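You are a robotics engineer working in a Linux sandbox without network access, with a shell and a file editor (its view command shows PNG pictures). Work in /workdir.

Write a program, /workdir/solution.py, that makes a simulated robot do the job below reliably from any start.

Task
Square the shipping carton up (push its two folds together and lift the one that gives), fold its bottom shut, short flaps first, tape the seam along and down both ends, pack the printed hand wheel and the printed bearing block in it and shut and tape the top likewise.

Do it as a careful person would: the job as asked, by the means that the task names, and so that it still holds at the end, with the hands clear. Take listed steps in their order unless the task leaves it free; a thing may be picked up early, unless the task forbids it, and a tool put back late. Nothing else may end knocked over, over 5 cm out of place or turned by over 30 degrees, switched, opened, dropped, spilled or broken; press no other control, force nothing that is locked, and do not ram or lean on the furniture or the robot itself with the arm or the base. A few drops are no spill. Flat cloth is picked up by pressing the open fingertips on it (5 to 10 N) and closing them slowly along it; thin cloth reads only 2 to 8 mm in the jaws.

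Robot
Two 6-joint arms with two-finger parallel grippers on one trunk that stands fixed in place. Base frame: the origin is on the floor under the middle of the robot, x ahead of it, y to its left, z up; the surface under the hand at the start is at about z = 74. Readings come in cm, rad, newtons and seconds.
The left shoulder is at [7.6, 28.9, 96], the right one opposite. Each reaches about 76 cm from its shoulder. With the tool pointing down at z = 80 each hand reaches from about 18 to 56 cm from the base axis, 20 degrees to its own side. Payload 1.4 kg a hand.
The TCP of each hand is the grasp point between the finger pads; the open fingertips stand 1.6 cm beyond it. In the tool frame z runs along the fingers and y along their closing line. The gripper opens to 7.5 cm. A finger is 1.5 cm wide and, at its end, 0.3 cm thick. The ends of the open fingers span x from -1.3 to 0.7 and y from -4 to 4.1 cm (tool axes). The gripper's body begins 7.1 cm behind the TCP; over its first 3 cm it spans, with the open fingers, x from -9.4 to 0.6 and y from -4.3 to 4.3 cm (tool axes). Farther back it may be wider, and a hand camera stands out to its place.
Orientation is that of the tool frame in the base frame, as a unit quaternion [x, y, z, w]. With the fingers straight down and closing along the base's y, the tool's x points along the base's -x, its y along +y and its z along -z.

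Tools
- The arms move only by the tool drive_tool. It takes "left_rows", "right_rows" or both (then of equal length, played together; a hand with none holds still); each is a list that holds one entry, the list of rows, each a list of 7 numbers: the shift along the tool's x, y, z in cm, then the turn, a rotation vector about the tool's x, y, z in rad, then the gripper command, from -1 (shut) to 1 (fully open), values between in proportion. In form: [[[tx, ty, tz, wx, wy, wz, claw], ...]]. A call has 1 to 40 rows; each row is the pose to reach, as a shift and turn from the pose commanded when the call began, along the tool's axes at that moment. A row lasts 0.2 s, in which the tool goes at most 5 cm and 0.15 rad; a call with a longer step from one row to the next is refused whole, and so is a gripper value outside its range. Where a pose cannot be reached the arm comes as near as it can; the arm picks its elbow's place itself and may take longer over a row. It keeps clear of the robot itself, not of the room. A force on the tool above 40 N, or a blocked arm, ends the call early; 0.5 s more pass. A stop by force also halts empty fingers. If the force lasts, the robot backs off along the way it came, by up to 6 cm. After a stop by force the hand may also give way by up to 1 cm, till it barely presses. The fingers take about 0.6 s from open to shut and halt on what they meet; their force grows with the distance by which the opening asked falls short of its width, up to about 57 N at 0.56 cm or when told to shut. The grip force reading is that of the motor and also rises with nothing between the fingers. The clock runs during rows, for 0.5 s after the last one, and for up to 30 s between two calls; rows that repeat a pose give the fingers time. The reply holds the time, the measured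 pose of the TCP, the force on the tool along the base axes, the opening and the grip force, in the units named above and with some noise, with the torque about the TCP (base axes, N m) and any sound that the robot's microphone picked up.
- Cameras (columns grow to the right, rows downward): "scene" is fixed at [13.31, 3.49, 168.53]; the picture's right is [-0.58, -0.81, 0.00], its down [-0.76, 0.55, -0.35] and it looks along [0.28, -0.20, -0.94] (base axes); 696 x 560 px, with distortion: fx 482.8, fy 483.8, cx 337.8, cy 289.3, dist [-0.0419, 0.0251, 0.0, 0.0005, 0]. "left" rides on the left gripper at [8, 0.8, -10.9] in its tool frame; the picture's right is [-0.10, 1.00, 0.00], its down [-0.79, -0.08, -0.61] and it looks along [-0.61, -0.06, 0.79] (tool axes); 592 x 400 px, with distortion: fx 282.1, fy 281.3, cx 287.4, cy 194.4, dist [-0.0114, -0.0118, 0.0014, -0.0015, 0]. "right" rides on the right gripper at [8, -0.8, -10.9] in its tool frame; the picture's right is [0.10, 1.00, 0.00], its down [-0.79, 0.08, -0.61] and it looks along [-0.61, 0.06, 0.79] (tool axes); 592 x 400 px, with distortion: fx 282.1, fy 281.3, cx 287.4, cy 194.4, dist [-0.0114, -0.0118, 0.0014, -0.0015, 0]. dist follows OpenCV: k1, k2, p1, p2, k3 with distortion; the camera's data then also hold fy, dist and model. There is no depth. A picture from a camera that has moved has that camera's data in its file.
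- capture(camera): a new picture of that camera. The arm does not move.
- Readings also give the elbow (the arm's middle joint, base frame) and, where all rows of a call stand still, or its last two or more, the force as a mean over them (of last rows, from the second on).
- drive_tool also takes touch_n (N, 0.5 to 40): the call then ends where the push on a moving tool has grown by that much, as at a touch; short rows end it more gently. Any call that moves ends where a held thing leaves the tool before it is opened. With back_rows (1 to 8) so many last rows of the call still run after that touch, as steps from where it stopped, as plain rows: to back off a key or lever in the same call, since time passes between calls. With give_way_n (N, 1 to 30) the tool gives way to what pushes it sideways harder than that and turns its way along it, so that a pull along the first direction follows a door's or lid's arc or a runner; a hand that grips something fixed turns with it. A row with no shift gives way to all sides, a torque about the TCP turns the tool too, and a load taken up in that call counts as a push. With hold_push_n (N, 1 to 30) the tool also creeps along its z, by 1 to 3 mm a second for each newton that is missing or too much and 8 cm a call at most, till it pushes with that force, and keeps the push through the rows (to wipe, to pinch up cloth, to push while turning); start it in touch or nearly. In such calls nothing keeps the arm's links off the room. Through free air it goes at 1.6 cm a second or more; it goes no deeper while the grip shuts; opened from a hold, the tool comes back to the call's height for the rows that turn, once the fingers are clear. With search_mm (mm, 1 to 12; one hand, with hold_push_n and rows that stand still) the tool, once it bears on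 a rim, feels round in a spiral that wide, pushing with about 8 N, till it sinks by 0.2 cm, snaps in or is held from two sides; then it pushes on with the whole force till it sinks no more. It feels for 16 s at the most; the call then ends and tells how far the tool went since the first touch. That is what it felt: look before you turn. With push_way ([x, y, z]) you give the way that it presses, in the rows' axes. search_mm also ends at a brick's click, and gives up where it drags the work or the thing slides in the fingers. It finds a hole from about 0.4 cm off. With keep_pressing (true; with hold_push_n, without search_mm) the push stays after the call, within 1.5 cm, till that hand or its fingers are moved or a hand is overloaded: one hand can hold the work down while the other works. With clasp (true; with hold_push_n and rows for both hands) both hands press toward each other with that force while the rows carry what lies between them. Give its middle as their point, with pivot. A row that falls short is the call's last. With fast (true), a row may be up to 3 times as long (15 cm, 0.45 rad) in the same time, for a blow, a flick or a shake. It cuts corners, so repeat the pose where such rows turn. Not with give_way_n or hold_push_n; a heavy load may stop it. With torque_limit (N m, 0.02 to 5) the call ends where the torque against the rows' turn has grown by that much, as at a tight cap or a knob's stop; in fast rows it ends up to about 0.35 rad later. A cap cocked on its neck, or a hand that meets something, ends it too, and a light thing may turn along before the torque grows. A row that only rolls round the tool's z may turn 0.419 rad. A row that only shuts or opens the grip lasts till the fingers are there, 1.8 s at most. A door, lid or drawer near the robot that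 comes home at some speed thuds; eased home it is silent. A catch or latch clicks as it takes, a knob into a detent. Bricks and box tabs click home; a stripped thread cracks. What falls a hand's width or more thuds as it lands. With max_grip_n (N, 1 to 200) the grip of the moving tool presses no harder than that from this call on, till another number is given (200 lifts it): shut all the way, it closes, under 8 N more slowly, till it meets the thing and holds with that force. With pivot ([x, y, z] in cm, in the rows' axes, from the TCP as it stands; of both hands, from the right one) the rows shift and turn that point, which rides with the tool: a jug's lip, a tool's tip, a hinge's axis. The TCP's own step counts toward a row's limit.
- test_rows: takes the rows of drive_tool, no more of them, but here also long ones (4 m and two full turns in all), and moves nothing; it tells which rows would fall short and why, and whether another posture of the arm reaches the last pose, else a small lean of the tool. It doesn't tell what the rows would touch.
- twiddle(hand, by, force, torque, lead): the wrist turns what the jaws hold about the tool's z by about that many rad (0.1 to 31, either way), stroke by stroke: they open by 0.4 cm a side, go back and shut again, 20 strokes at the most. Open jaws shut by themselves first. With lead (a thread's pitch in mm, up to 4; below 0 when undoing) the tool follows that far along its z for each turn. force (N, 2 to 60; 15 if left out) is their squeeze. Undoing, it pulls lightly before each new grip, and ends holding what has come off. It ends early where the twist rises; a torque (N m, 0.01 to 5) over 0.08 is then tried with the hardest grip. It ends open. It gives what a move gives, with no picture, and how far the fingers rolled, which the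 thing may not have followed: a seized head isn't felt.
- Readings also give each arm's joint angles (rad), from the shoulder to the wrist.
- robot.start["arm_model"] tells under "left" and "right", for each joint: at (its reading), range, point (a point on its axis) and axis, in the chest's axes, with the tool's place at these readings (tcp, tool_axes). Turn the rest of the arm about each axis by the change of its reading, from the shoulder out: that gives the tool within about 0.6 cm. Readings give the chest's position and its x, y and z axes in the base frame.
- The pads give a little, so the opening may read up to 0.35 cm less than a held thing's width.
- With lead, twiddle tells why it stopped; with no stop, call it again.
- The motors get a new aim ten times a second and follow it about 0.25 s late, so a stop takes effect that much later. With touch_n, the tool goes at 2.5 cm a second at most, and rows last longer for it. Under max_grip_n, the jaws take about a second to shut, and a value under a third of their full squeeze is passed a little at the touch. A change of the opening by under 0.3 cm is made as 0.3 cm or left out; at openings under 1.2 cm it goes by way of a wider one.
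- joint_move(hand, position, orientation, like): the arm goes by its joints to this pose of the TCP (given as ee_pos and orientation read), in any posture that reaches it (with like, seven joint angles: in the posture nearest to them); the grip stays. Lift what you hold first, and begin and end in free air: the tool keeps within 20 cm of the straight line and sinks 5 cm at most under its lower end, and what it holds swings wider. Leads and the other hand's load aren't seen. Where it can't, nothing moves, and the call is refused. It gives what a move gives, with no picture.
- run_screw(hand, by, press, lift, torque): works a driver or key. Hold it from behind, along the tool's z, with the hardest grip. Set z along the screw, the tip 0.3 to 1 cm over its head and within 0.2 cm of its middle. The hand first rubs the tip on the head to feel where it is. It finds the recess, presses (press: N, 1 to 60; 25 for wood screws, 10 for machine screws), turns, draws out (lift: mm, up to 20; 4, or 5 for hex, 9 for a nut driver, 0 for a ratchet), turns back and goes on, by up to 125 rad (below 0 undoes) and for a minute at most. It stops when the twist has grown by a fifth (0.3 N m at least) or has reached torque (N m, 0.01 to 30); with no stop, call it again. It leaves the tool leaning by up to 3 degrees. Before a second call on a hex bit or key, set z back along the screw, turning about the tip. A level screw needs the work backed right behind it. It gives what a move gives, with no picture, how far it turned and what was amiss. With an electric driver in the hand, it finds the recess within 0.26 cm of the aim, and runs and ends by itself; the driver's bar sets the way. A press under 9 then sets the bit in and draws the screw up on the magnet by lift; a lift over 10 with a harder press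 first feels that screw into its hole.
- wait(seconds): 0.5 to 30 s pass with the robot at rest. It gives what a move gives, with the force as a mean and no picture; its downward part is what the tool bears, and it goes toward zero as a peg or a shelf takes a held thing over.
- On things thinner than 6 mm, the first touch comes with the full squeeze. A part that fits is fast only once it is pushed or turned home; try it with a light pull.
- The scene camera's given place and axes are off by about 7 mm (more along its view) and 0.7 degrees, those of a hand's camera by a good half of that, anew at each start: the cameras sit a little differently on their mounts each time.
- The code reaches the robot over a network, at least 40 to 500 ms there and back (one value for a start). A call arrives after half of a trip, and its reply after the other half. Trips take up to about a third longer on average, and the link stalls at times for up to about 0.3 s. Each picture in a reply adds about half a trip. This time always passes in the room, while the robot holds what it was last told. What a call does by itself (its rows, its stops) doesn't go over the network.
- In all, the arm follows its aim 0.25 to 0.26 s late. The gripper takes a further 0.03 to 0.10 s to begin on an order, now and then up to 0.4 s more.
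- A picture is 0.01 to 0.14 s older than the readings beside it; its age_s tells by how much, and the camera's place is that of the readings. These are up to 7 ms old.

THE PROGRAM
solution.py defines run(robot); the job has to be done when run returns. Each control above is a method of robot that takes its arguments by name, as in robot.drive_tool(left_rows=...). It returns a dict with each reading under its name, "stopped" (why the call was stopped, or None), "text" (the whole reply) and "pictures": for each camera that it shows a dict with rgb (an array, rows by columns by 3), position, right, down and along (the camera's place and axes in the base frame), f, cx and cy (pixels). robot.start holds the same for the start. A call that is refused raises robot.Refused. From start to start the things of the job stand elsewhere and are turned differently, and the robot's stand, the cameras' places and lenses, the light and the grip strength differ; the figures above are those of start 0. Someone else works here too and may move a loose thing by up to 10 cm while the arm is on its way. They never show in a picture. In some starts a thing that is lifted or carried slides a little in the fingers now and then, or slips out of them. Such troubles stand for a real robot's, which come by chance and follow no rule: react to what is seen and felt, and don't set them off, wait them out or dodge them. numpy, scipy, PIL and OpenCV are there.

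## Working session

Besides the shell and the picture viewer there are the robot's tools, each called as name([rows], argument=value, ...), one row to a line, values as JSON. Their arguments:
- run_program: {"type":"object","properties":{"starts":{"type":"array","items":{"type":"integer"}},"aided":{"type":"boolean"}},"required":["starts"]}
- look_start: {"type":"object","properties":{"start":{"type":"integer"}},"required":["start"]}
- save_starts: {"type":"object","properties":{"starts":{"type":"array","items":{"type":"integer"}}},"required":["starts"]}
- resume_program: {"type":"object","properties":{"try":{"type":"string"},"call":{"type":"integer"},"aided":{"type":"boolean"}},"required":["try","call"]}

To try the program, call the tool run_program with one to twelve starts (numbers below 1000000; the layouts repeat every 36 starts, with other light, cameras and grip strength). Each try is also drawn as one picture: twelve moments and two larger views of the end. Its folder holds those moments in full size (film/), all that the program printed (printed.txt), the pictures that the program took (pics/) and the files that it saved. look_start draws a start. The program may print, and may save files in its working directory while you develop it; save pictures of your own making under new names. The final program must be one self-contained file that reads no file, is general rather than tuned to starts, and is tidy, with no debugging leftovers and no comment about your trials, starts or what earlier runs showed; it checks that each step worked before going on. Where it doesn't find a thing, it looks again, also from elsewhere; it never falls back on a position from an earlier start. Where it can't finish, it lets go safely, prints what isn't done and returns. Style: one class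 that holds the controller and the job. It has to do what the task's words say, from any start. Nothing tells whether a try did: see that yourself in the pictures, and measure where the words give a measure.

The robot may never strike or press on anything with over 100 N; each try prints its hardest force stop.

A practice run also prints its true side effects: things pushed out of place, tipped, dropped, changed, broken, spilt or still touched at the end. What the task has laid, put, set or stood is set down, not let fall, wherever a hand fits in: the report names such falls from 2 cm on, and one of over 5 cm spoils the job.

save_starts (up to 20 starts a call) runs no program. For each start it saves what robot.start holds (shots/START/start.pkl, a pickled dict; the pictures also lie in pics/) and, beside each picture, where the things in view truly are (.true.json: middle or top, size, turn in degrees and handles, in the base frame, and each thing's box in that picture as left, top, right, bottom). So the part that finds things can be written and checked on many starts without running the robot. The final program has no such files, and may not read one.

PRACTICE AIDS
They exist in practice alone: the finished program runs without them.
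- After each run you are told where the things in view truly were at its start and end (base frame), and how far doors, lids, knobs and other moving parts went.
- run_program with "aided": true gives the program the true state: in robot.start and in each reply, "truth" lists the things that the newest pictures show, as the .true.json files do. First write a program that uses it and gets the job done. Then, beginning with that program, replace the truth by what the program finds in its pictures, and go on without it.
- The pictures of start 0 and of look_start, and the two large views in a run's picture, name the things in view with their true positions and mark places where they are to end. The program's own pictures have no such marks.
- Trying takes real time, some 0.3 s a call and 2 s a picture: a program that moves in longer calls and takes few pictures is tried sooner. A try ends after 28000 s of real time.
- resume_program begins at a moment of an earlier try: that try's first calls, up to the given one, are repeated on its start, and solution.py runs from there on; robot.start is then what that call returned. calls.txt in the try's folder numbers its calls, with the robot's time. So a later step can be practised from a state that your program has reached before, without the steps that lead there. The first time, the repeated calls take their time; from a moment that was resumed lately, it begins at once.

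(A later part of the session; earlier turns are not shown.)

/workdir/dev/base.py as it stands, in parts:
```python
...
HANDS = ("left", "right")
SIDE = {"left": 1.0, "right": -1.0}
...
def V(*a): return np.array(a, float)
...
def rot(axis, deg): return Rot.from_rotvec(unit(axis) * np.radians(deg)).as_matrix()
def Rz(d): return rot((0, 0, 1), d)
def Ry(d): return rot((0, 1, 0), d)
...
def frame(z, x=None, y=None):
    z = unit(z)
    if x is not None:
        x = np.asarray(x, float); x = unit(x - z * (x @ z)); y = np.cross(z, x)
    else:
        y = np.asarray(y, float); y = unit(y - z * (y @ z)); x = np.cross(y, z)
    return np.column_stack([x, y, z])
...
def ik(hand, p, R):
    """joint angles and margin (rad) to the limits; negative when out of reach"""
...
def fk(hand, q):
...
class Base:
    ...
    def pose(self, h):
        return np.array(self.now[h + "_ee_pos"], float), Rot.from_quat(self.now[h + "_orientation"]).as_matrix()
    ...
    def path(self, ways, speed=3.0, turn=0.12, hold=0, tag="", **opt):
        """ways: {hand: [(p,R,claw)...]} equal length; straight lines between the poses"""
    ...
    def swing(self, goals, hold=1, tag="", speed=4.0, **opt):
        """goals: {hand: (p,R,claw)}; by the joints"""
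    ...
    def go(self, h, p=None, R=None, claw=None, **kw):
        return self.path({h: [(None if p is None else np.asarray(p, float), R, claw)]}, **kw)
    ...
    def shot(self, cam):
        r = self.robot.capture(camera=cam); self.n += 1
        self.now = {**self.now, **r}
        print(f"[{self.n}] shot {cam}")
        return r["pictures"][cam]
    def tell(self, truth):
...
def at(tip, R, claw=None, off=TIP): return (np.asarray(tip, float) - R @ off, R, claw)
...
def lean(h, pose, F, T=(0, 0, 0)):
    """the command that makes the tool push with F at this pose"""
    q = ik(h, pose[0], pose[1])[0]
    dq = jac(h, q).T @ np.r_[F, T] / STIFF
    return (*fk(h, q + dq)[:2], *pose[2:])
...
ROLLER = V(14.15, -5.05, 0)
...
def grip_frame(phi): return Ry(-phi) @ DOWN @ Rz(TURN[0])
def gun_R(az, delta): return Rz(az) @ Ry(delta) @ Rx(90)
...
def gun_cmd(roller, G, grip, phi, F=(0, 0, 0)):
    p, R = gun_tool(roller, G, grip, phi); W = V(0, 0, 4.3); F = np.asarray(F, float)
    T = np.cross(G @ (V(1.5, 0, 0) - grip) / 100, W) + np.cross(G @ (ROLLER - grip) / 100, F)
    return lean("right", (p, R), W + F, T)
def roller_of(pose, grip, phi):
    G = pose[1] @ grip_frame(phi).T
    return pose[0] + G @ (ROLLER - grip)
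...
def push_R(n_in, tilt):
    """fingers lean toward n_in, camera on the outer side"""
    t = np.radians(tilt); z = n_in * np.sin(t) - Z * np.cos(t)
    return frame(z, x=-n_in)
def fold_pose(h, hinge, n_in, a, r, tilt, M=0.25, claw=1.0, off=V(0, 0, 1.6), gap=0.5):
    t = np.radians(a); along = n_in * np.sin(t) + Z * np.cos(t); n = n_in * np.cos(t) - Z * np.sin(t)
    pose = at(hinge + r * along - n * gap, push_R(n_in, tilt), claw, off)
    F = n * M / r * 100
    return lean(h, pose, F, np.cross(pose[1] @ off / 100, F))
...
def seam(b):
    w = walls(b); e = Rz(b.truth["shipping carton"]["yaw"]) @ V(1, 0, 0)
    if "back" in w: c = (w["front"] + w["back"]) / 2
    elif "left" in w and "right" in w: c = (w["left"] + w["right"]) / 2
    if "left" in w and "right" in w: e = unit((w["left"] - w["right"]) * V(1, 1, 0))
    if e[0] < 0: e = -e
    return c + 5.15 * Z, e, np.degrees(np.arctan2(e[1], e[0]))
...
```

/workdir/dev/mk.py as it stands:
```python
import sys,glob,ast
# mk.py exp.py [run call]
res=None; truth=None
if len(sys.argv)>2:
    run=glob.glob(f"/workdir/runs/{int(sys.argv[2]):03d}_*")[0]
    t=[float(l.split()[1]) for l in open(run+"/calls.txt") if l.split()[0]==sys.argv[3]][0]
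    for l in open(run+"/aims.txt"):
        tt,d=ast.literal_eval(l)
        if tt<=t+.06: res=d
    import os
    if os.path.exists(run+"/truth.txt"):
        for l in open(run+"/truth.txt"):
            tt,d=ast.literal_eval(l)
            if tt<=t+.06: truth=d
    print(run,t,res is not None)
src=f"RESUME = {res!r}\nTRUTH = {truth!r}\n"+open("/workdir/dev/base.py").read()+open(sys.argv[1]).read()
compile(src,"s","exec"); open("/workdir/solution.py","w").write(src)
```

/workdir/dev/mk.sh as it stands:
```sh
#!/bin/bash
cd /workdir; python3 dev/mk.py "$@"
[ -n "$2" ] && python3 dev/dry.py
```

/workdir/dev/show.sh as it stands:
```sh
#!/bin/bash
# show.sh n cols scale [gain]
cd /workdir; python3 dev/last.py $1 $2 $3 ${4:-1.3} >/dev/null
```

resume_program(try="035_start27", call=143, aided=true)

```text
start 27: the program crashed; ended at 378 s after 10 calls; force stops 0; side effects: tape gun is still touched; picture: runs/037_start27/film.png
truly, at the start (base frame, cm): shipping carton middle [43.2, -5.5, 74.2], turned -90.0 degrees; printed hand wheel middle [33.0, 9.2, 75.5], turned 38.0 degrees; shipping carton inside top [39.0, -5.5, 81.8], turned -90.0 degrees; printed bearing block middle [57.3, 16.7, 75.7], turned 49.0 degrees; shipping carton back bottom flap middle [34.6, -20.5, 75.1], turned to 0.0 degrees (shut 90.0, open 0.0); shipping carton front bottom flap middle [34.6, -5.5, 74.2], turned to 0.0 degrees (shut 90.0, open 0.0); shipping carton left bottom flap middle [35.0, -2.5, 74.8], turned to 0.0 degrees (shut 90.0, open 0.0); shipping carton back wall middle [43.2, -20.5, 75.1], turned to 178.0 degrees (shut 90.0, open 0.0); shipping carton left wall middle [43.2, -2.5, 74.8], turned to 2.0 degrees (shut 90.0, open 0.0); shipping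 carton back top flap middle [51.8, -20.5, 75.1], turned to 0.0 degrees (shut 90.0, open 0.0); shipping carton front top flap middle [51.8, -5.5, 74.2], turned to 0.0 degrees (shut 90.0, open 0.0); shipping carton left top flap middle [51.4, -2.5, 74.8], turned to 0.0 degrees (shut 90.0, open 0.0); red tape gun middle [46.6, -44.1, 76.9], turned 10.0 degrees
truly, at the end (base frame, cm): shipping carton middle [45.6, -1.4, 86.4], turned 175.0 degrees; shipping carton inside top [44.9, -9.1, 90.6], turned 175.0 degrees; printed bearing block middle [57.3, 16.7, 75.7], turned 49.0 degrees; red tape gun middle [53.8, -24.9, 111.0], turned -15.0 degrees; shipping carton right bottom flap middle [37.7, -8.5, 90.8], turned to 89.9 degrees (shut 90.0, open 0.0); shipping carton right wall middle [34.0, -8.1, 86.4], turned to 87.5 degrees (shut 90.0, open 0.0); shipping carton front bottom flap middle [45.3, -5.2, 91.3], turned to 88.1 degrees (shut 90.0, open 0.0); shipping carton back bottom flap middle [43.9, -12.8, 91.2], turned to 90.2 degrees (shut 90.0, open 0.0); shipping carton right top flap middle [34.0, -8.0, 78.2], turned to 0.0 degrees (shut 90.0, open 0.0); shipping carton front top flap middle [45.6, -1.5, 77.8], turned to 1.5 degrees (shut 90.0, open 0.0); shipping carton left bottom flap middle [51.5, -9.5, 90.8], turned to 89.9 degrees (shut 90.0, open 0.0); shipping carton back wall middle [43.6, -16.6, 86.4], turned to 92.5 degrees (shut 90.0, open 0.0); shipping carton left wall middle [55.2, -10.0, 86.4], turned to 87.5 degrees (shut 90.0, open 0.0); carton leaflet middle [76.6, -15.0, 87.3], turned -90.0 degrees
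truly, parts that move: shipping carton back bottom flap turns from 90 (shut) to 0 (open) degrees: 0 at the start, 0 to 90.2 on the way, 90.2 at the end; shipping carton front bottom flap turns from 90 (shut) to 0 (open) degrees: 0 at the start, 0 to 88.1 on the way, 88.1 at the end; shipping carton left bottom flap turns from 90 (shut) to 0 (open) degrees: 0 at the start, 0 to 89.9 on the way, 89.9 at the end; shipping carton back wall turns from 90 (shut) to 0 (open) degrees: 178 at the start, 92.5 to 178 on the way, 92.5 at the end; shipping carton left wall turns from 90 (shut) to 0 (open) degrees: 2 at the start, 2 to 87.5 on the way, 87.5 at the end; shipping carton back top flap turns from 90 (shut) to 0 (open) degrees: 0 at the start, 0 to 0 on the way, 0 at the end; shipping carton front top flap turns from 90 (shut) to 0 (open) degrees: 0 at the start, 0 to 1.5 on the way, 1.5 at the end; shipping carton left top flap turns from 90 (shut) to 0 (open) degrees: 0 at the start, 0 to 0 on the way, -0 at the end
] y-15.0 t92
[2]  t=369.4 
    l p=[57.74  4.2  91.85] e=[-0.2  -0.04 -0.11] er=[-0.2  0.4  0.1] F=[-2.9  0.7 -0.5] w=7.48 g=0.1
      truth: C@[45.6, -1.4, 86.4] y175.0 t90 lW=88 bW=92 rW=88 l_b=90 f_b=88 b_b=90 r_b=90 l_t=-0 f_t=2 r_t=0 red tape gun@[53.8, -24.9, 111.0] y-15.0 t92
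[3]  t=370.8 
    l p=[59.39 -1.23 89.01] e=[-0.13 -0.01  0.01] er=[0.1 0.2 0.2] F=[-8.2  2.  -0.1] w=7.48 g=0.1
      truth: C@[45.6, -1.4, 86.4] y175.0 t90 lW=88 bW=92 rW=88 l_b=90 f_b=88 b_b=90 r_b=90 l_t=-0 f_t=2 r_t=0 red tape gun@[53.8, -24.9, 111.0] y-15.0 t92
[4] shot left
[5]  t=372.5 
    l p=[56.92  6.67 94.53] e=[-0.09  0.05 -0.07] er=[-0.   0.1 -0. ] F=[ 5.  -1.   0.2] w=7.48 g=0.2
      truth: C@[45.6, -1.4, 86.4] y175.0 t90 lW=88 bW=92 rW=88 f_b=88 l_b=90 b_b=90 r_b=90 f_t=2 l_t=-0 r_t=0 red tape gun@[53.8, -24.9, 111.0] y-15.0 t92
[6]  t=374.9 
    l p=[29.36  5.09 98.24] e=[-0.1   0.03  0.07] er=[ 0.1 -0.3 -0.4] F=[ 2.  -1.6  0.6] w=7.48 g=0.1
      truth: C@[45.6, -1.4, 86.4] y175.0 t90 rW=88 bW=92 lW=88 r_b=90 f_b=88 b_b=90 l_b=90 r_t=0 f_t=2 l_t=-0 red tape gun@[53.8, -24.9, 111.0] y-15.0 t92
[7] shot left
[8]  t=376.4 
    l p=[27.76 -1.13 90.74] e=[0.02 0.22 0.17] er=[-0.  -0.2 -0.4] F=[-0.8  1.4  1.3] w=7.48 g=0.0
      truth: C@[45.6, -1.4, 86.4] y175.0 t90 rW=88 bW=92 lW=88 r_b=90 f_b=88 b_b=90 l_b=90 r_t=0 f_t=2 red tape gun@[53.8, -24.9, 111.0] y-15.0 t92
[9] shot left
[10]  t=377.8 
    l p=[29.42  5.03 98.29] e=[-0.04 -0.03  0.12] er=[-0.  -0.1  0.4] F=[ 1.2  0.  -0.3] w=7.48 g=0.0
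      truth: C@[45.6, -1.4, 86.4] y175.0 t90 rW=88 bW=92 lW=88 r_b=90 f_b=88 b_b=90 l_b=90 r_t=0 f_t=2 red tape gun@[53.8, -24.9, 111.0] y-15.0 t92
Traceback (most recent call last):
  File "solution.py", line 259, in run
    b.swing({"left":view((34,8,112),V(45,-9,92),180)}); b.shot("left")
    ~~~~~~~^^^^^^^^^^^^^^^^^^^^^^^^^^^^^^^^^^^^^^^^^^^
  File "solution.py", line 133, in swing
    if ik(h, g[0], g[1])[1] < 0: raise SystemError(f"!! swing goal out of reach {h} {g[0]} {ik(h, g[0], g[1])}")
                                 ^^^^^^^^^^^^^^^^^^^^^^^^^^^^^^^^^^^^^^^^^^^^^^^^^^^^^^^^^^^^^^^^^^^^^^^^^^^^^^^
SystemError: !! swing goal out of reach left [ 39.1    0.1  102.25] (array([ 0.74,  0.96,  0.24,  1.81,  1.54, -0.16]), np.float64(-0.27737051804779655))
```

```bash
cd /workdir; dev/show.sh 4 2 1.3 1.1
```

```text
(no output)
```

View /tmp/a.png

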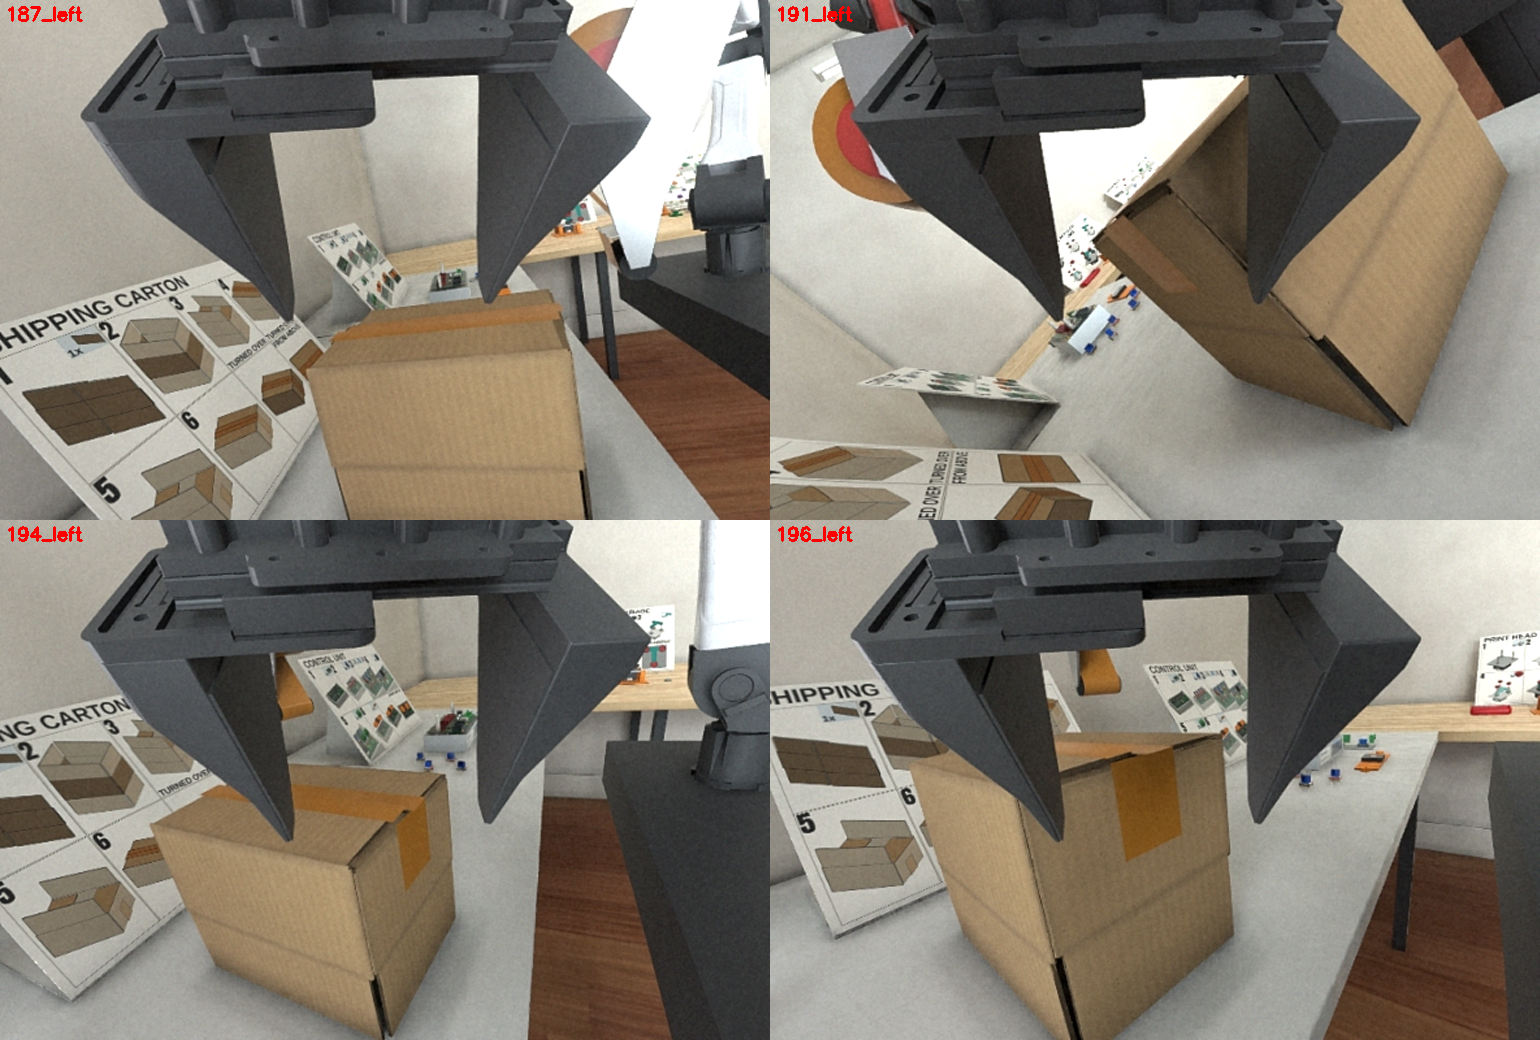

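```bash
cd /workdir; cat > /tmp/t.py <<'EOF'
RESUME=None
exec(open('/workdir/dev/base.py').read())
import itertools
def cl(h,c,yaw,th,al,roll):
    s=SIDE[h]
    R=Rz(yaw)@Ry(th)@frame(V(np.cos(np.radians(al)),-s*np.sin(np.radians(al)),0),y=V(0,0,-s))@Rz(roll*s)
    return at(c+Rz(yaw)@V(0,s*7.85,0),R)
res=[]
for al,roll,yaw,th0,x0,x1,y in itertools.product((50,60,70,80),(0,90,180,270),(-15,0),(-40,-25,-10,5),(38,44,50),(36,42),(-6,0)):
    m=9; low=99
    for f in np.linspace(0,1,7):
        c=V(x0+(x1-x0)*f,y,85.4+(80.2-85.4)*f+7*np.sin(np.pi*f)); th=th0+180*f
        for h in HANDS:
            p,R,_=cl(h,c,yaw,th,al,roll); q,mm=ik(h,p,R); m=min(m,mm)
            pts=fk(h,q)[2]; low=min(low,pts[3:,2].min(),(p+R@V(8,0,-10.9))[2])
        if m<-.3: break
    res.append((round(m,2),round(low),al,roll,yaw,th0,x0,x1,y))
res.sort(reverse=True)
for r in res[:25]: print(r)
print([r for r in res if r[1]>=78][:10])
EOF
time python3 /tmp/t.py
```

```text
(np.float64(0.0), 77, 80, 90, 0, -10, 50, 36, 0)
(np.float64(-0.05), 80, 80, 0, 0, -10, 50, 42, 0)
(np.float64(-0.07), 81, 70, 0, 0, -10, 50, 36, 0)
(np.float64(-0.11), 80, 80, 0, 0, -25, 50, 42, 0)
(np.float64(-0.12), 80, 80, 0, 0, -10, 44, 42, 0)
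(np.float64(-0.17), 80, 80, 0, 0, -10, 50, 36, 0)
(np.float64(-0.19), 80, 80, 0, 0, -25, 50, 36, 0)
(np.float64(-0.19), 77, 80, 90, 0, -10, 50, 42, 0)
(np.float64(-0.19), 77, 80, 90, 0, -10, 44, 42, 0)
(np.float64(-0.19), 77, 80, 90, 0, -10, 44, 36, 0)
(np.float64(-0.2), 79, 80, 180, 0, -10, 50, 36, 0)
(np.float64(-0.2), 76, 70, 90, 0, -10, 50, 36, 0)
(np.float64(-0.21), 80, 80, 0, 0, -10, 44, 36, 0)
(np.float64(-0.23), 81, 60, 0, 0, -10, 50, 36, 0)
(np.float64(-0.23), 77, 80, 90, 0, -25, 50, 42, 0)
(np.float64(-0.23), 77, 80, 90, 0, -25, 50, 36, 0)
(np.float64(-0.27), 81, 70, 0, 0, -10, 44, 36, 0)
(np.float64(-0.28), 81, 60, 0, 0, -10, 50, 36, -6)
(np.float64(-0.29), 80, 70, 0, 0, -25, 50, 42, 0)
(np.float64(-0.29), 80, 70, 0, 0, -25, 50, 36, 0)
(np.float64(-0.29), 79, 80, 0, 0, -40, 50, 42, 0)
(np.float64(-0.29), 79, 80, 0, 0, -40, 50, 36, 0)
(np.float64(-0.3), 86, 70, 0, 0, 5, 44, 42, -6)
(np.float64(-0.3), 86, 70, 0, -15, 5, 44, 42, 0)
(np.float64(-0.3), 86, 70, 0, -15, 5, 44, 42, -6)
[(np.float64(-0.05), 80, 80, 0, 0, -10, 50, 42, 0), (np.float64(-0.07), 81, 70, 0, 0, -10, 50, 36, 0), (np.float64(-0.11), 80, 80, 0, 0, -25, 50, 42, 0), (np.float64(-0.12), 80, 80, 0, 0, -10, 44, 42, 0), (np.float64(-0.17), 80, 80, 0, 0, -10, 50, 36, 0), (np.float64(-0.19), 80, 80, 0, 0, -25, 50, 36, 0), (np.float64(-0.2), 79, 80, 180, 0, -10, 50, 36, 0), (np.float64(-0.21), 80, 80, 0, 0, -10, 44, 36, 0), (np.float64(-0.23), 81, 60, 0, 0, -10, 50, 36, 0), (np.float64(-0.27), 81, 70, 0, 0, -10, 44, 36, 0)]
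real	0m2.132s
user	0m1.938s
sys	0m0.128s
```

```bash
cd /workdir; grep -n -i -B3 -A3 "left the\|leaves\|slip\|no longer" runs/0[23]*/printed.txt | cut -c1-260 | head -70
```

```text
(no output)
```

```bash
cd /workdir; python3 - <<'EOF'
import cv2, numpy as np, json
ims=[]
for s in range(36):
    im=cv2.imread(f'shots/{s}/pics/000_scene.png'); j=json.load(open(f'shots/{s}/pics/000_scene.json'))
    im=cv2.resize(im,(320,257),interpolation=cv2.INTER_AREA); cv2.putText(im,str(s),(4,22),0,.8,(0,0,255),2); ims.append(im)
    if s<36: print(s,np.round(j['position']),round(j['f']),end=" | ")
cv2.imwrite('/tmp/a.png',np.vstack([np.hstack(ims[i:i+6]) for i in range(0,36,6)]))
EOF
```

```text
0 [ 13.   3. 169.] 483 | 1 [  5.  23. 177.] 732 | 2 [  9.  63. 162.] 553 | 3 [ 13.   9. 181.] 575 | 4 [  8.  60. 130.] 732 | 5 [ 14.  10. 187.] 588 | 6 [ 24.  17. 178.] 416 | 7 [ 10.  30. 180.] 634 | 8 [ 20.   9. 179.] 572 | 9 [ 26.  33. 174.] 732 | 10 [ 28.   0. 184.] 691 | 11 [ 30.  26. 178.] 732 | 12 [ 18.  17. 167.] 536 | 13 [ 10.  -7. 185.] 525 | 14 [  7.  11. 184.] 568 | 15 [ 12.  33. 175.] 732 | 16 [  3.  -6. 185.] 563 | 17 [-25.  47. 187.] 732 | 18 [ 32.  12. 180.] 539 | 19 [ 11.  18. 174.] 630 | 20 [ 18.  18. 178.] 460 | 21 [ 31.   1. 173.] 474 | 22 [ 30. -37. 172.] 539 | 23 [ 10.   5. 169.] 611 | 24 [ 15.  25. 216.] 732 | 25 [ 24.  11. 180.] 578 | 26 [ 19.  10. 181.] 439 | 27 [ -3.  19. 216.] 732 | 28 [ 31.  13. 168.] 664 | 29 [ 24.   3. 183.] 501 | 30 [ 30.   6. 182.] 504 | 31 [ 14.   9. 170.] 475 | 32 [ 15.  20. 180.] 668 | 33 [ 16.  25. 165.] 732 | 34 [ 15.  26. 181.] 707 | 35 [ 23.  18. 178.] 732 | 
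```

View /tmp/a.png

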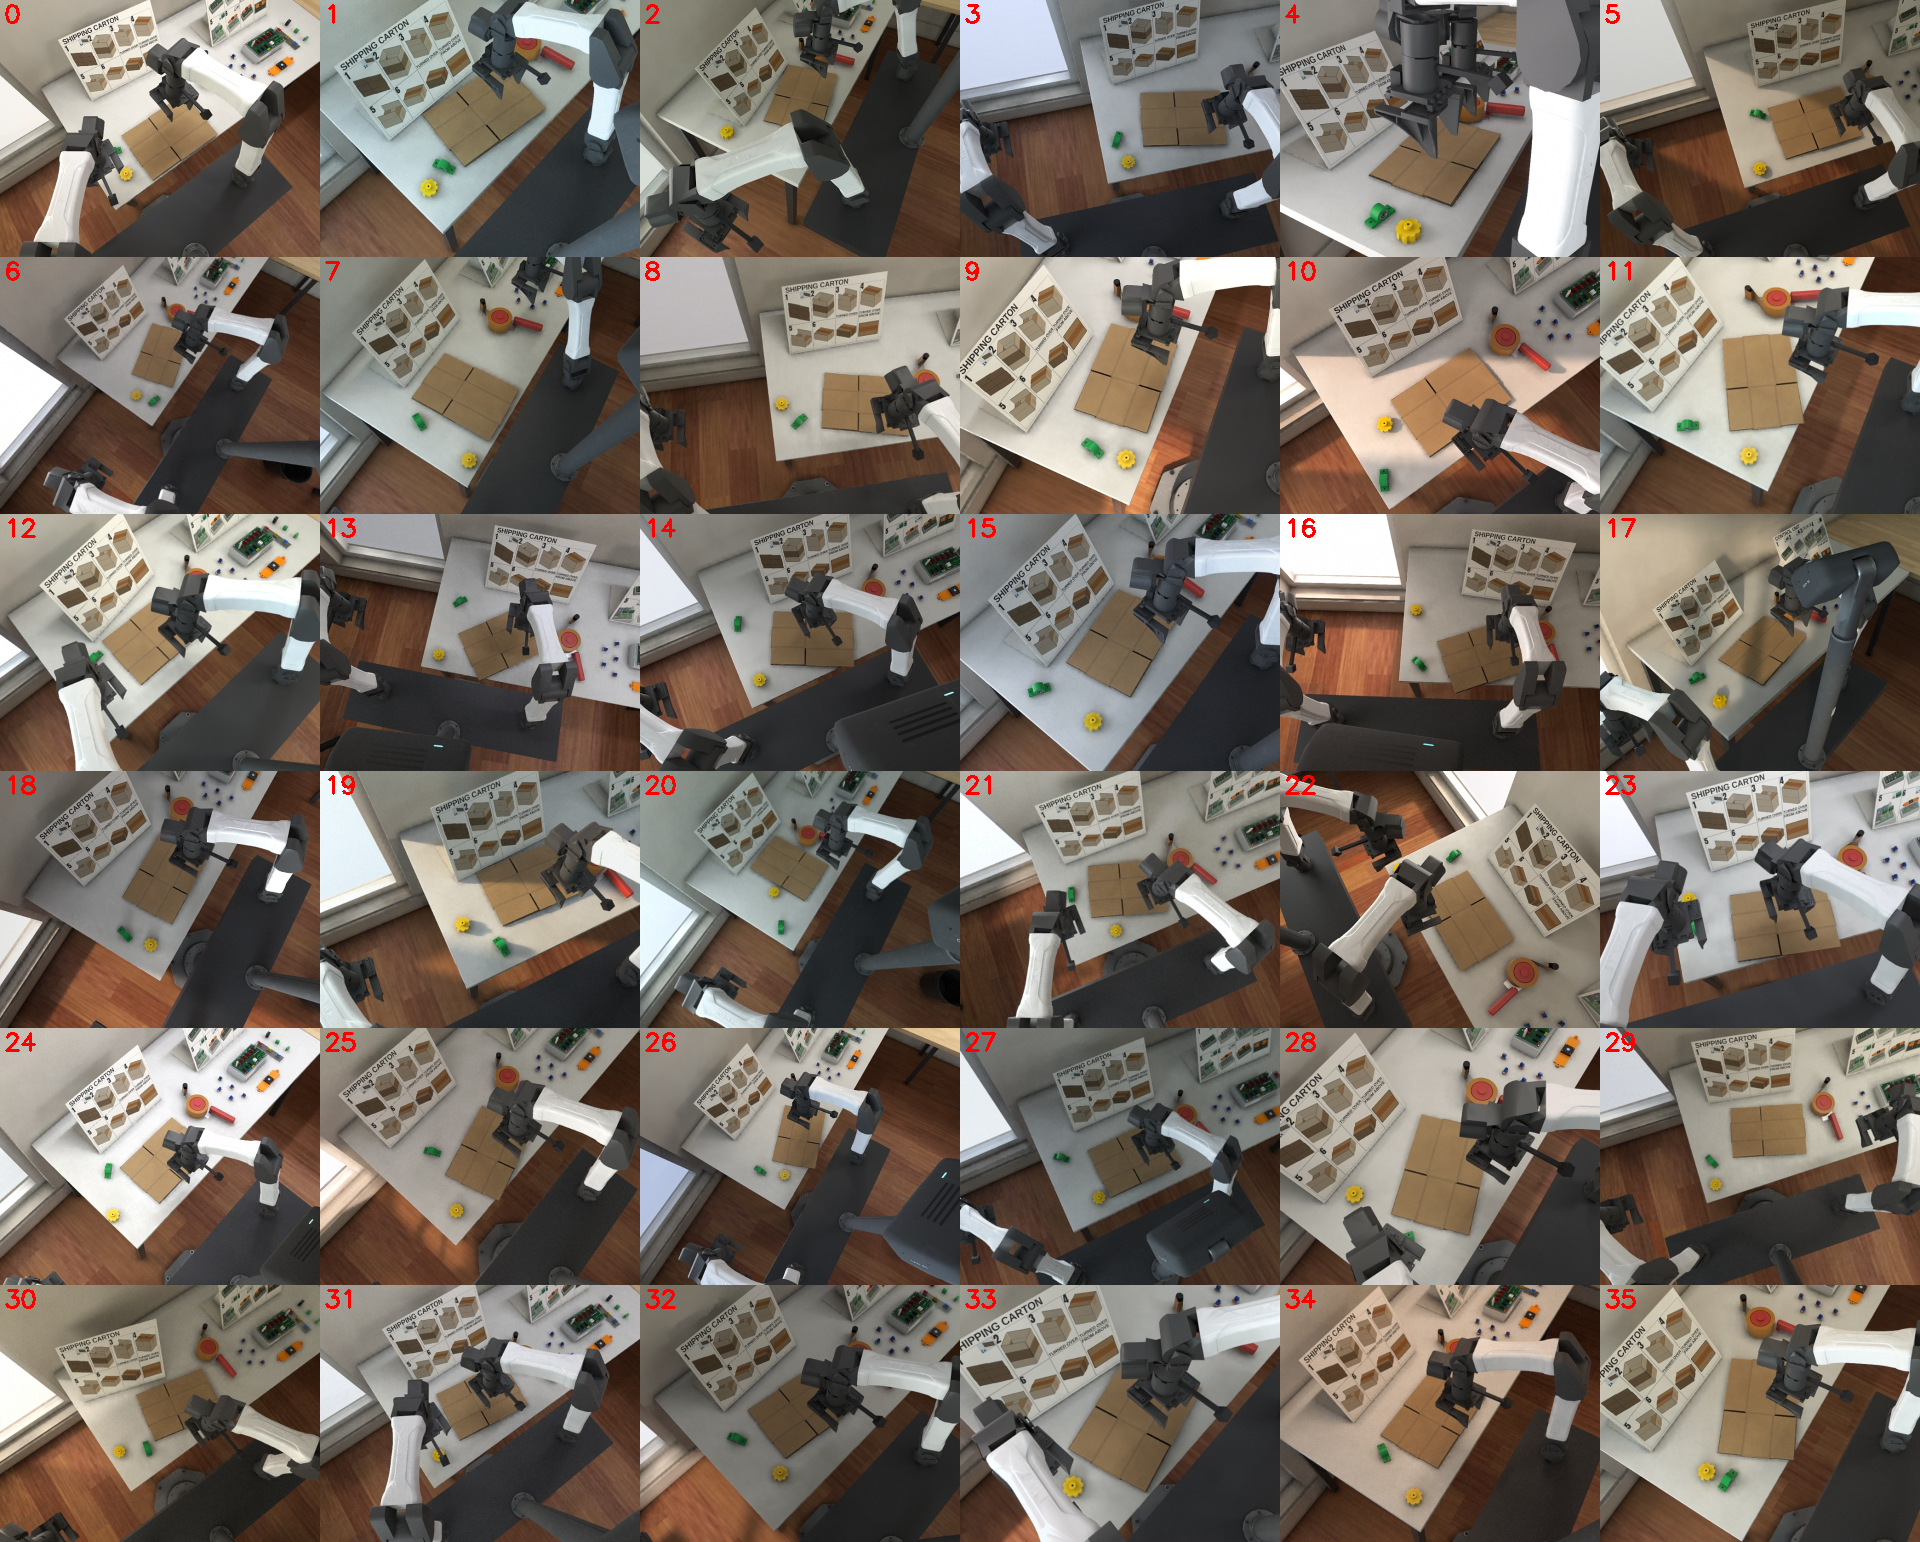

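```bash
cd /workdir; cat dev/top.py; python3 - <<'EOF'
import json,glob
for s in range(36):
    th={}
    for f in glob.glob(f'/workdir/shots/{s}/pics/*.true.json'):
        for t in json.load(open(f))['things']: th[t['name']]=t
    def g(n):
        t=th.get(n); return (f"{t['centre'][0]:5.1f},{t['centre'][1]:6.1f} y{t['yaw']:5.0f}" if t else "       -           ")
    print(s,g('shipping carton'),'|',g('carton leaflet'),'|',g('red tape gun'),'|',g('printed hand wheel')[:12],'|',g('printed bearing block'), th['carton leaflet'].get('size') if 'carton leaflet' in th else '')
EOF
```

```text
import sys,pickle; sys.path.insert(0,'dev')
from base import *
ims=[]
for k in map(int,sys.argv[1:]):
    p=pickle.load(open(f'shots/{k}/start.pkl','rb'))['pictures']['scene']
    for a in ('position','right','down','along'): p[a]=np.array(p[a])
    res=0.25
    im=rectify(p,V(90,35,74),V(0,-1,0),V(-1,0,0),int(120/res),int(80/res),res)[:,:,::-1].copy()
    im=np.clip(im*(130/np.median(im)),0,255).astype(np.uint8)
    for x in range(20,90,10): cv2.line(im,(0,int((90-x)/res)),(10,int((90-x)/res)),(0,0,255)); cv2.putText(im,str(x),(12,int((90-x)/res)+4),0,.35,(0,0,255))
    for y in range(-80,35,10): cv2.line(im,(int((35-y)/res),0),(int((35-y)/res),320 if y==0 else 10),(0,0,255)); cv2.putText(im,str(y),(int((35-y)/res)-8,22),0,.35,(0,0,255))
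    cv2.putText(im,str(k),(440,310),0,.8,(0,255,255),2); ims.append(im)
while len(ims)%4: ims.append(ims[0]*0)
cv2.imwrite('/tmp/a.png',np.vstack([np.hstack(ims[i:i+4]) for i in range(0,len(ims),4)]))
0  37.8, -14.4 y  -90 |        -            |  46.5, -56.8 y    1 |  34.2,   3.4 |  45.7,   2.8 y -108 
1  44.7, -16.2 y  -99 |  68.3, -14.8 y  -91 |  46.8, -55.9 y    6 |  37.1,   8.5 |  39.1,   0.3 y   19 [42.0, 19.3, 26.5]
2  40.9,  -0.9 y  -79 |  67.1,  -2.8 y  -87 |  44.3, -34.9 y    5 |  60.6,  23.9 |  36.4,  21.2 y  141 [42.0, 19.3, 26.5]
3        -            |        -            |  47.8, -60.5 y    1 |  31.4,   0.3 |  41.8,   2.6 y  -29 
4  44.4,  -4.4 y  -90 |        -            |  43.6, -39.4 y   14 |  36.5,  17.6 |  44.9,  16.7 y -101 
5  43.2, -20.5 y  -90 |        -            |  46.6, -59.1 y   10 |  30.4,   1.7 |  53.9,  -5.1 y -125 
6  47.1, -20.2 y  -75 |        -            |  53.5, -56.3 y   16 |  46.2,   1.4 |  36.6,  -1.6 y   74 
7        -            |        -            |  41.6, -49.1 y   10 |  23.9,  12.1 |  48.1,   9.4 y  -25 
8  49.6, -17.5 y -103 |        -            |  48.8, -52.7 y   13 |  52.1,   9.9 |  44.0,   3.8 y  -54 
9  45.9, -10.9 y  -86 |  75.4,  -8.4 y  -94 |  50.2, -45.8 y    2 |  35.6,   8.7 |  46.3,   9.5 y  164 [42.0, 19.3, 26.5]
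10  53.2, -15.5 y  -90 |        -            |        -            |  59.0,   1.0 |  43.4,  11.3 y  150 
11  48.9, -16.6 y  -58 |        -            |        -            |  44.5,   3.3 |  67.0,   3.2 y -149 
12  49.9,  -3.8 y  -90 |        -            |  52.6, -42.8 y    6 |  44.3,  23.8 |  57.7,  13.1 y  100 
13  34.1,  -9.4 y  -55 |  73.8, -23.4 y  -91 |  40.8, -47.2 y   18 |  26.6,  12.6 |  54.5,   8.3 y  -49 [42.0, 19.3, 26.5]
14  39.6,  -3.8 y -117 |  68.4, -21.8 y  -91 |  40.4, -45.2 y   -4 |  28.9,  17.6 |  56.5,  16.6 y  153 [42.0, 19.3, 26.5]
15  45.5,  -8.2 y  -82 |  71.9, -11.0 y  -84 |        -            |  35.9,  13.7 |  56.4,  16.3 y -122 [42.0, 19.3, 26.5]
16        -            |  74.6, -38.9 y  -97 |  44.3, -53.9 y   10 |  58.1,   4.3 |  32.5,   1.6 y -133 [42.0, 19.3, 26.5]
17  44.7, -24.8 y  -83 |        -            |        -            |  38.3,   1.7 |  54.2,   0.3 y   75 
18  44.7, -12.5 y  -89 |        -            |  50.8, -51.5 y    3 |  35.5,   9.3 |  47.3,  11.1 y  165 
19  51.1, -16.5 y  -91 |  74.1, -18.4 y  -85 |  43.8, -50.8 y    5 |  45.6,   7.1 |  32.5,  -1.9 y    8 [42.0, 19.3, 26.5]
20  42.9, -26.7 y   -1 |        -            |  47.7, -49.5 y   14 |  48.8,  -9.9 |  35.8,   3.7 y  122 
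21  50.4,  -4.7 y -108 |        -            |  47.3, -41.4 y   26 |  32.1,   0.6 |  55.4,  13.3 y  -18 
22  53.2, -10.5 y  -90 |        -            |        -            |  39.6,  14.7 |  64.1,   8.9 y -167 
23  37.5,  -5.7 y  -97 |  73.5, -12.7 y  -85 |  47.8, -44.7 y   -9 |  52.8,  17.6 |  41.9,  17.5 y -157 [42.0, 19.3, 26.5]
24  53.2, -15.5 y  -90 |        -            |        -            |  51.7,  12.2 |  68.2,  -0.7 y  129 
25  42.5, -15.6 y  -75 |        -            |        -            |  38.2,   5.2 |  62.6,  -6.3 y   27 
26        -            |        -            |  46.1, -60.2 y   16 |  34.0,  -5.9 |  47.0,  -1.5 y   -5 
27  43.2,  -5.5 y  -90 |        -            |  46.6, -44.1 y   10 |  33.0,   9.2 |  57.3,  16.7 y   49 
28  43.6,  -7.3 y  -70 |        -            |  47.0, -44.8 y   -3 |  64.6,   7.9 |  41.4,  10.1 y  141 
29  50.9,  -6.0 y -104 |        -            |  49.1, -43.0 y   -1 |  31.8,  18.2 |  42.9,  17.0 y   25 
30  51.6, -14.7 y -103 |        -            |        -            |  47.4,  14.2 |  41.1,   2.9 y  163 
31  40.9,  -7.0 y  -98 |  71.6, -15.0 y  -90 |  41.6, -44.1 y   10 |  30.1,  15.7 |  48.1,   8.0 y  161 [42.0, 19.3, 26.5]
32  50.5, -11.6 y  -97 |        -            |        -            |  37.0,   5.3 |  57.7,   7.7 y -157 
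33  35.1,   2.4 y  -77 |  65.8,   1.4 y -100 |  38.7, -41.5 y    9 |  36.1,  21.6 |  46.0,  24.4 y  140 [42.0, 19.3, 26.5]
34  48.2, -20.5 y  -90 |        -            |        -            |  37.2,   2.3 |  55.1,  -5.3 y  -33 
35  43.7, -18.2 y  -65 |        -            |        -            |  49.7,   3.3 |  42.8,   2.0 y   86 
```

```bash
cd /workdir; cat > /tmp/t.py <<'EOF'
RESUME=None
exec(open('/workdir/dev/base.py').read())
phi=10; grip=V(-6.5,-1.85,-0.5)
def tape(c,az,phi=10):
    e=Rz(az)@V(1,0,0); out=[]
    for u,z,d,F in [(14,-4.5,88,(0,0)),(12,-1,88,(-4,0)),(13,3,88,(0,0)),(10,1.5,75,(-2,-8)),(0,1.5,60,(-2,-8)),(-10,1.5,42,(-2,-6)),(-13.5,2,38,(0,0)),(-12,-5.5,38,(4,-2)),(-13,-7,55,(0,-2))]:
        p,R=gun_cmd(c+u*e+z*Z,gun_R(az,d),grip,phi,F[0]*e+F[1]*Z); out.append(ik("right",p,R)[1])
    return min(out),int(np.argmin(out))
def push(c,az,tilt=52,dz=0):
    n=Rz(az)@V(0,1,0); out=[]
    for h in HANDS:
        for a,r,M,g in ((0,5.8,0,3),(45,5.2,.3,.6),(90,4.6,.36,.6)):
            p=fold_pose(h,c+SIDE[h]*n*7.68,-SIDE[h]*n,a,r,tilt,M,gap=g); out.append(ik(h,p[0],p[1])[1])
    return min(out)
for z in (91.4,84.3):
  for az in (-15,-20,-25,-30):
    print("z",z,"az",az)
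    for x in (38,41,44,47):
        print("  x",x," ".join("y%3d: tape %5.2f(%d) push %5.2f |"%(y,*tape(V(x,y,z),az),push(V(x,y,z),az)) for y in (-16,-12,-8,-4,0)))
EOF
python3 /tmp/t.py
```

```text
z 91.4 az -15
  x 38 y-16: tape  0.09(7) push  0.30 | y-12: tape  0.10(7) push  0.48 | y -8: tape  0.16(7) push  0.39 | y -4: tape  0.26(7) push  0.29 | y  0: tape  0.38(7) push  0.16 |
  x 41 y-16: tape  0.08(7) push  0.27 | y-12: tape  0.09(7) push  0.35 | y -8: tape  0.15(7) push  0.28 | y -4: tape  0.25(7) push  0.18 | y  0: tape  0.37(2) push  0.07 |
  x 44 y-16: tape  0.00(2) push  0.02 | y-12: tape  0.07(2) push  0.13 | y -8: tape  0.14(2) push  0.13 | y -4: tape  0.16(2) push  0.04 | y  0: tape  0.13(2) push -0.06 |
  x 47 y-16: tape  0.00(2) push  0.00 | y-12: tape  0.00(2) push -0.06 | y -8: tape  0.00(2) push -0.16 | y -4: tape  0.00(2) push -0.26 | y  0: tape  0.00(2) push -0.37 |
z 91.4 az -20
  x 38 y-16: tape  0.09(7) push  0.29 | y-12: tape  0.14(7) push  0.28 | y -8: tape  0.23(7) push  0.20 | y -4: tape  0.35(7) push  0.11 | y  0: tape  0.49(7) push -0.00 |
  x 41 y-16: tape  0.08(7) push  0.04 | y-12: tape  0.13(7) push  0.10 | y -8: tape  0.22(7) push  0.05 | y -4: tape  0.34(7) push -0.03 | y  0: tape  0.48(7) push -0.12 |
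  x 44 y-16: tape  0.08(7) push -0.05 | y-12: tape  0.13(7) push -0.15 | y -8: tape  0.23(7) push -0.25 | y -4: tape  0.33(2) push -0.35 | y  0: tape  0.30(2) push -0.37 |
  x 47 y-16: tape  0.00(2) push -0.06 | y-12: tape  0.03(2) push -0.15 | y -8: tape  0.08(2) push -0.25 | y -4: tape  0.09(2) push -0.35 | y  0: tape  0.06(2) push -0.44 |
z 91.4 az -25
  x 38 y-16: tape  0.13(7) push  0.01 | y-12: tape  0.21(7) push  0.03 | y -8: tape  0.33(7) push -0.01 | y -4: tape  0.46(7) push -0.09 | y  0: tape  0.60(8) push -0.18 |
  x 41 y-16: tape  0.12(7) push -0.13 | y-12: tape  0.20(7) push -0.23 | y -8: tape  0.32(7) push -0.33 | y -4: tape  0.45(7) push -0.32 | y  0: tape  0.59(1) push -0.37 |
  x 44 y-16: tape  0.12(7) push -0.14 | y-12: tape  0.20(7) push -0.24 | y -8: tape  0.32(7) push -0.33 | y -4: tape  0.45(7) push -0.43 | y  0: tape  0.46(2) push -0.52 |
  x 47 y-16: tape  0.13(2) push -0.15 | y-12: tape  0.22(2) push -0.24 | y -8: tape  0.26(2) push -0.34 | y -4: tape  0.26(2) push -0.43 | y  0: tape  0.23(2) push -0.51 |
z 91.4 az -30
  x 38 y-16: tape  0.19(7) push -0.20 | y-12: tape  0.30(7) push -0.30 | y -8: tape  0.43(7) push -0.40 | y -4: tape  0.56(8) push -0.34 | y  0: tape  0.69(1) push -0.39 |
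  x 41 y-16: tape  0.18(7) push -0.22 | y-12: tape  0.29(7) push -0.32 | y -8: tape  0.42(7) push -0.41 | y -4: tape  0.56(7) push -0.51 | y  0: tape  0.67(1) push -0.60 |
  x 44 y-16: tape  0.18(7) push -0.23 | y-12: tape  0.29(7) push -0.32 | y -8: tape  0.42(7) push -0.42 | y -4: tape  0.57(7) push -0.50 | y  0: tape  0.62(2) push -0.59 |
  x 47 y-16: tape  0.20(7) push -0.25 | y-12: tape  0.31(7) push -0.33 | y -8: tape  0.43(2) push -0.42 | y -4: tape  0.42(2) push -0.50 | y  0: tape  0.39(2) push -0.58 |
z 84.3 az -15
  x 38 y-16: tape -0.19(7) push  0.46 | y-12: tape -0.16(7) push  0.64 | y -8: tape -0.04(7) push  0.64 | y -4: tape  0.10(7) push  0.55 | y  0: tape  0.26(8) push  0.42 |
  x 41 y-16: tape -0.19(7) push  0.50 | y-12: tape -0.18(7) push  0.63 | y -8: tape -0.05(7) push  0.55 | y -4: tape  0.09(7) push  0.45 | y  0: tape  0.25(7) push  0.34 |
  x 44 y-16: tape -0.20(7) push  0.27 | y-12: tape -0.17(7) push  0.41 | y -8: tape -0.04(7) push  0.43 | y -4: tape  0.10(7) push  0.34 | y  0: tape  0.24(7) push  0.23 |
  x 47 y-16: tape -0.20(7) push  0.01 | y-12: tape -0.13(7) push  0.13 | y -8: tape -0.01(7) push  0.21 | y -4: tape  0.13(7) push  0.18 | y  0: tape  0.23(7) push  0.09 |
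z 84.3 az -20
  x 38 y-16: tape -0.18(7) push  0.58 | y-12: tape -0.07(7) push  0.55 | y -8: tape  0.07(7) push  0.47 | y -4: tape  0.21(8) push  0.38 | y  0: tape  0.34(7) push  0.27 |
  x 41 y-16: tape -0.19(7) push  0.31 | y-12: tape -0.08(7) push  0.42 | y -8: tape  0.06(7) push  0.35 | y -4: tape  0.21(7) push  0.26 | y  0: tape  0.31(7) push  0.16 |
  x 44 y-16: tape -0.19(7) push  0.04 | y-12: tape -0.08(7) push  0.15 | y -8: tape  0.07(7) push  0.19 | y -4: tape  0.22(7) push  0.11 | y  0: tape  0.29(7) push  0.02 |
  x 47 y-16: tape -0.16(7) push -0.00 | y-12: tape -0.05(7) push -0.03 | y -8: tape  0.09(7) push -0.13 | y -4: tape  0.23(7) push -0.22 | y  0: tape  0.28(7) push -0.27 |
z 84.3 az -25
  x 38 y-16: tape -0.10(7) push  0.32 | y-12: tape  0.04(7) push  0.34 | y -8: tape  0.16(8) push  0.28 | y -4: tape  0.30(8) push  0.19 | y  0: tape  0.40(7) push  0.10 |
  x 41 y-16: tape -0.11(7) push  0.05 | y-12: tape  0.03(7) push  0.16 | y -8: tape  0.17(8) push  0.12 | y -4: tape  0.31(8) push  0.05 | y  0: tape  0.38(7) push -0.03 |
  x 44 y-16: tape -0.11(7) push -0.02 | y-12: tape  0.03(7) push -0.11 | y -8: tape  0.18(7) push -0.21 | y -4: tape  0.30(7) push -0.21 | y  0: tape  0.36(7) push -0.25 |
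  x 47 y-16: tape -0.08(7) push -0.04 | y-12: tape  0.06(7) push -0.13 | y -8: tape  0.20(7) push -0.22 | y -4: tape  0.28(7) push -0.31 | y  0: tape  0.35(7) push -0.39 |
z 84.3 az -30
  x 38 y-16: tape  0.01(7) push  0.05 | y-12: tape  0.12(8) push  0.09 | y -8: tape  0.25(8) push  0.06 | y -4: tape  0.40(8) push  0.00 | y  0: tape  0.47(7) push -0.07 |
  x 41 y-16: tape -0.01(7) push -0.10 | y-12: tape  0.13(8) push -0.19 | y -8: tape  0.26(8) push -0.29 | y -4: tape  0.38(7) push -0.22 | y  0: tape  0.45(7) push -0.25 |
  x 44 y-16: tape -0.00(7) push -0.12 | y-12: tape  0.15(7) push -0.21 | y -8: tape  0.29(8) push -0.30 | y -4: tape  0.36(7) push -0.38 | y  0: tape  0.43(7) push -0.47 |
  x 47 y-16: tape  0.03(7) push -0.14 | y-12: tape  0.17(7) push -0.22 | y -8: tape  0.29(7) push -0.30 | y -4: tape  0.35(7) push -0.38 | y  0: tape  0.42(7) push -0.46 |
```

```bash
cd /workdir; cat >> dev/base.py <<'EOF'
class Taper:
    def __init__(s,b,c,az,phi=10,grip=V(-6.5,-1.85,-0.5)):
        s.b,s.c,s.az,s.phi,s.grip=b,c,az,phi,grip; s.e=Rz(az)@V(1,0,0); s.n=np.cross(s.e,Z); s.B=np.column_stack([s.e,s.n,Z]); s.corr=np.zeros(3)
    def g(s,u,z,d,F=(0,0),free=(1,1,1),it=1,lat=0,**kw):
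        b=s.b
        for k in range(it):
            t=V(u,lat,z)
            if not b.path({"right":[gun_cmd(s.c+s.B@(t+s.corr),gun_R(s.az,d),s.grip,s.phi,F[0]*s.e+F[1]*Z)]},**{"hold":1,"speed":.7,**kw}): raise SystemError
            r=s.B.T@(roller_of(b.pose("right"),s.grip,s.phi)-s.c); G=b.pose("right")[1]@grip_frame(s.phi).T
            tr=b.truth.get("red tape gun"); x=""
            if tr: x=s.B.T@(V(*tr["centre"])+G@ROLLER-s.c)
            heard=[l for l in b.now["text"].split("\n") if "heard" in l]
            print("R",t,d,F,"read",r,"d",np.degrees(np.arctan2(-G[2,0],G[:,0]@s.e)).round(),"true~",x,"corr",s.corr,*heard)
            err=(t-r)*V(*free); s.corr[:]=np.clip(s.corr+.7*err,-4,4)
            if np.abs(err).max()<.3: break
        return r
EOF
cat > dev/e19.py <<'EOF'
def run(robot):
    b = Base(robot); b.shot("scene"); b.tell(b.now["truth"])
    c,e,az=seam(b); n=np.cross(e,Z); print(c,az); c=c-.15*Z
    phi=10; grip=V(-6.5,-1.85,-0.5)
    s=c-3*e-.8*n; a=az-30
    def pp(z,F):
        off=V(0.6,0,1.6); R=push_R(Rz(a)@V(1,0,0),42); R=rot(Rz(a)@V(1,0,0),-4)@R; pose=at(s+z*Z,R,1,off)
        return lean("left",pose,-F*Z,np.cross(R@off/100,-F*Z))
    b.swing({"left":pp(7,0)})
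    b.path({"left":[pp(4,0),pp(2,8),pp(0,15)]},speed=1,hold=2)
    for k in range(3):
        b.shot("scene"); b.tell(b.now["truth"])
        t=b.truth["red tape gun"]; G1=Rz(t["yaw"]); R1=G1@grip_frame(phi); p=t["centre"]+G1@grip
        b.swing({"right":(p-9*R1[:,2],R1,.4)})
        b.go("right",p,R1,speed=1.5,hold=2); b.go("right", claw=-1, hold=4)
        if b.go("right",p+V(0,0,12),speed=1.5,hold=2) and b.swing({"right":gun_cmd(c+16*e+5*Z+12*n,gun_R(az,60),grip,phi)},speed=2.5): break
    b.path({"right":[gun_cmd(c+15*e+4*Z,gun_R(az,85),grip,phi),gun_cmd(c+15*e-5*Z,gun_R(az,90),grip,phi)]},speed=2,hold=2)
    T=Taper(b,c,az); g=T.g
    g(14,-5.5,90,it=3)
    g(12.1,-5.5,90,(-1.5,0),(0,1,1))
    for z in (-5.5,-4.5,-3.5,-2.5,-1.5,-.7): g(12.1,z,90,(-3,1),(0,1,1))
    g(12.6,-.7,90,(0,0),(1,1,1),it=2)
    g(12.6,2.5,88,(0,1)); g(10.2,2.5,86,(-1,0),it=3); b.shot("left")
    g(10.2,1.3,85,(-1,-3),(1,1,0))
    for u in (10,9,8,7,6,5,4): g(u,1.3,85,(-1,-6),(1,1,0))
    b.shot("left")
    b.path({"left":[pp(3,0),(pp(3,0)[0]+V(-6,14,5),None,None)]},speed=1.5)
    for u in (3,2,1): g(u,1.3,75,(-1,-6),(1,1,0),lat=1.5)
    for u in (0,-1,-2,-3): g(u,1.3,70,(-1,-6),(1,1,0),lat=2.6)
    b.shot("scene")
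    for u in (-4,-5,-6,-7): g(u,1.5,60,(-1,-1.5),(1,1,0),lat=0)
    b.shot("scene"); b.shot("left")
EOF
dev/mk.sh dev/e19.py
```

```text
(no output)
```

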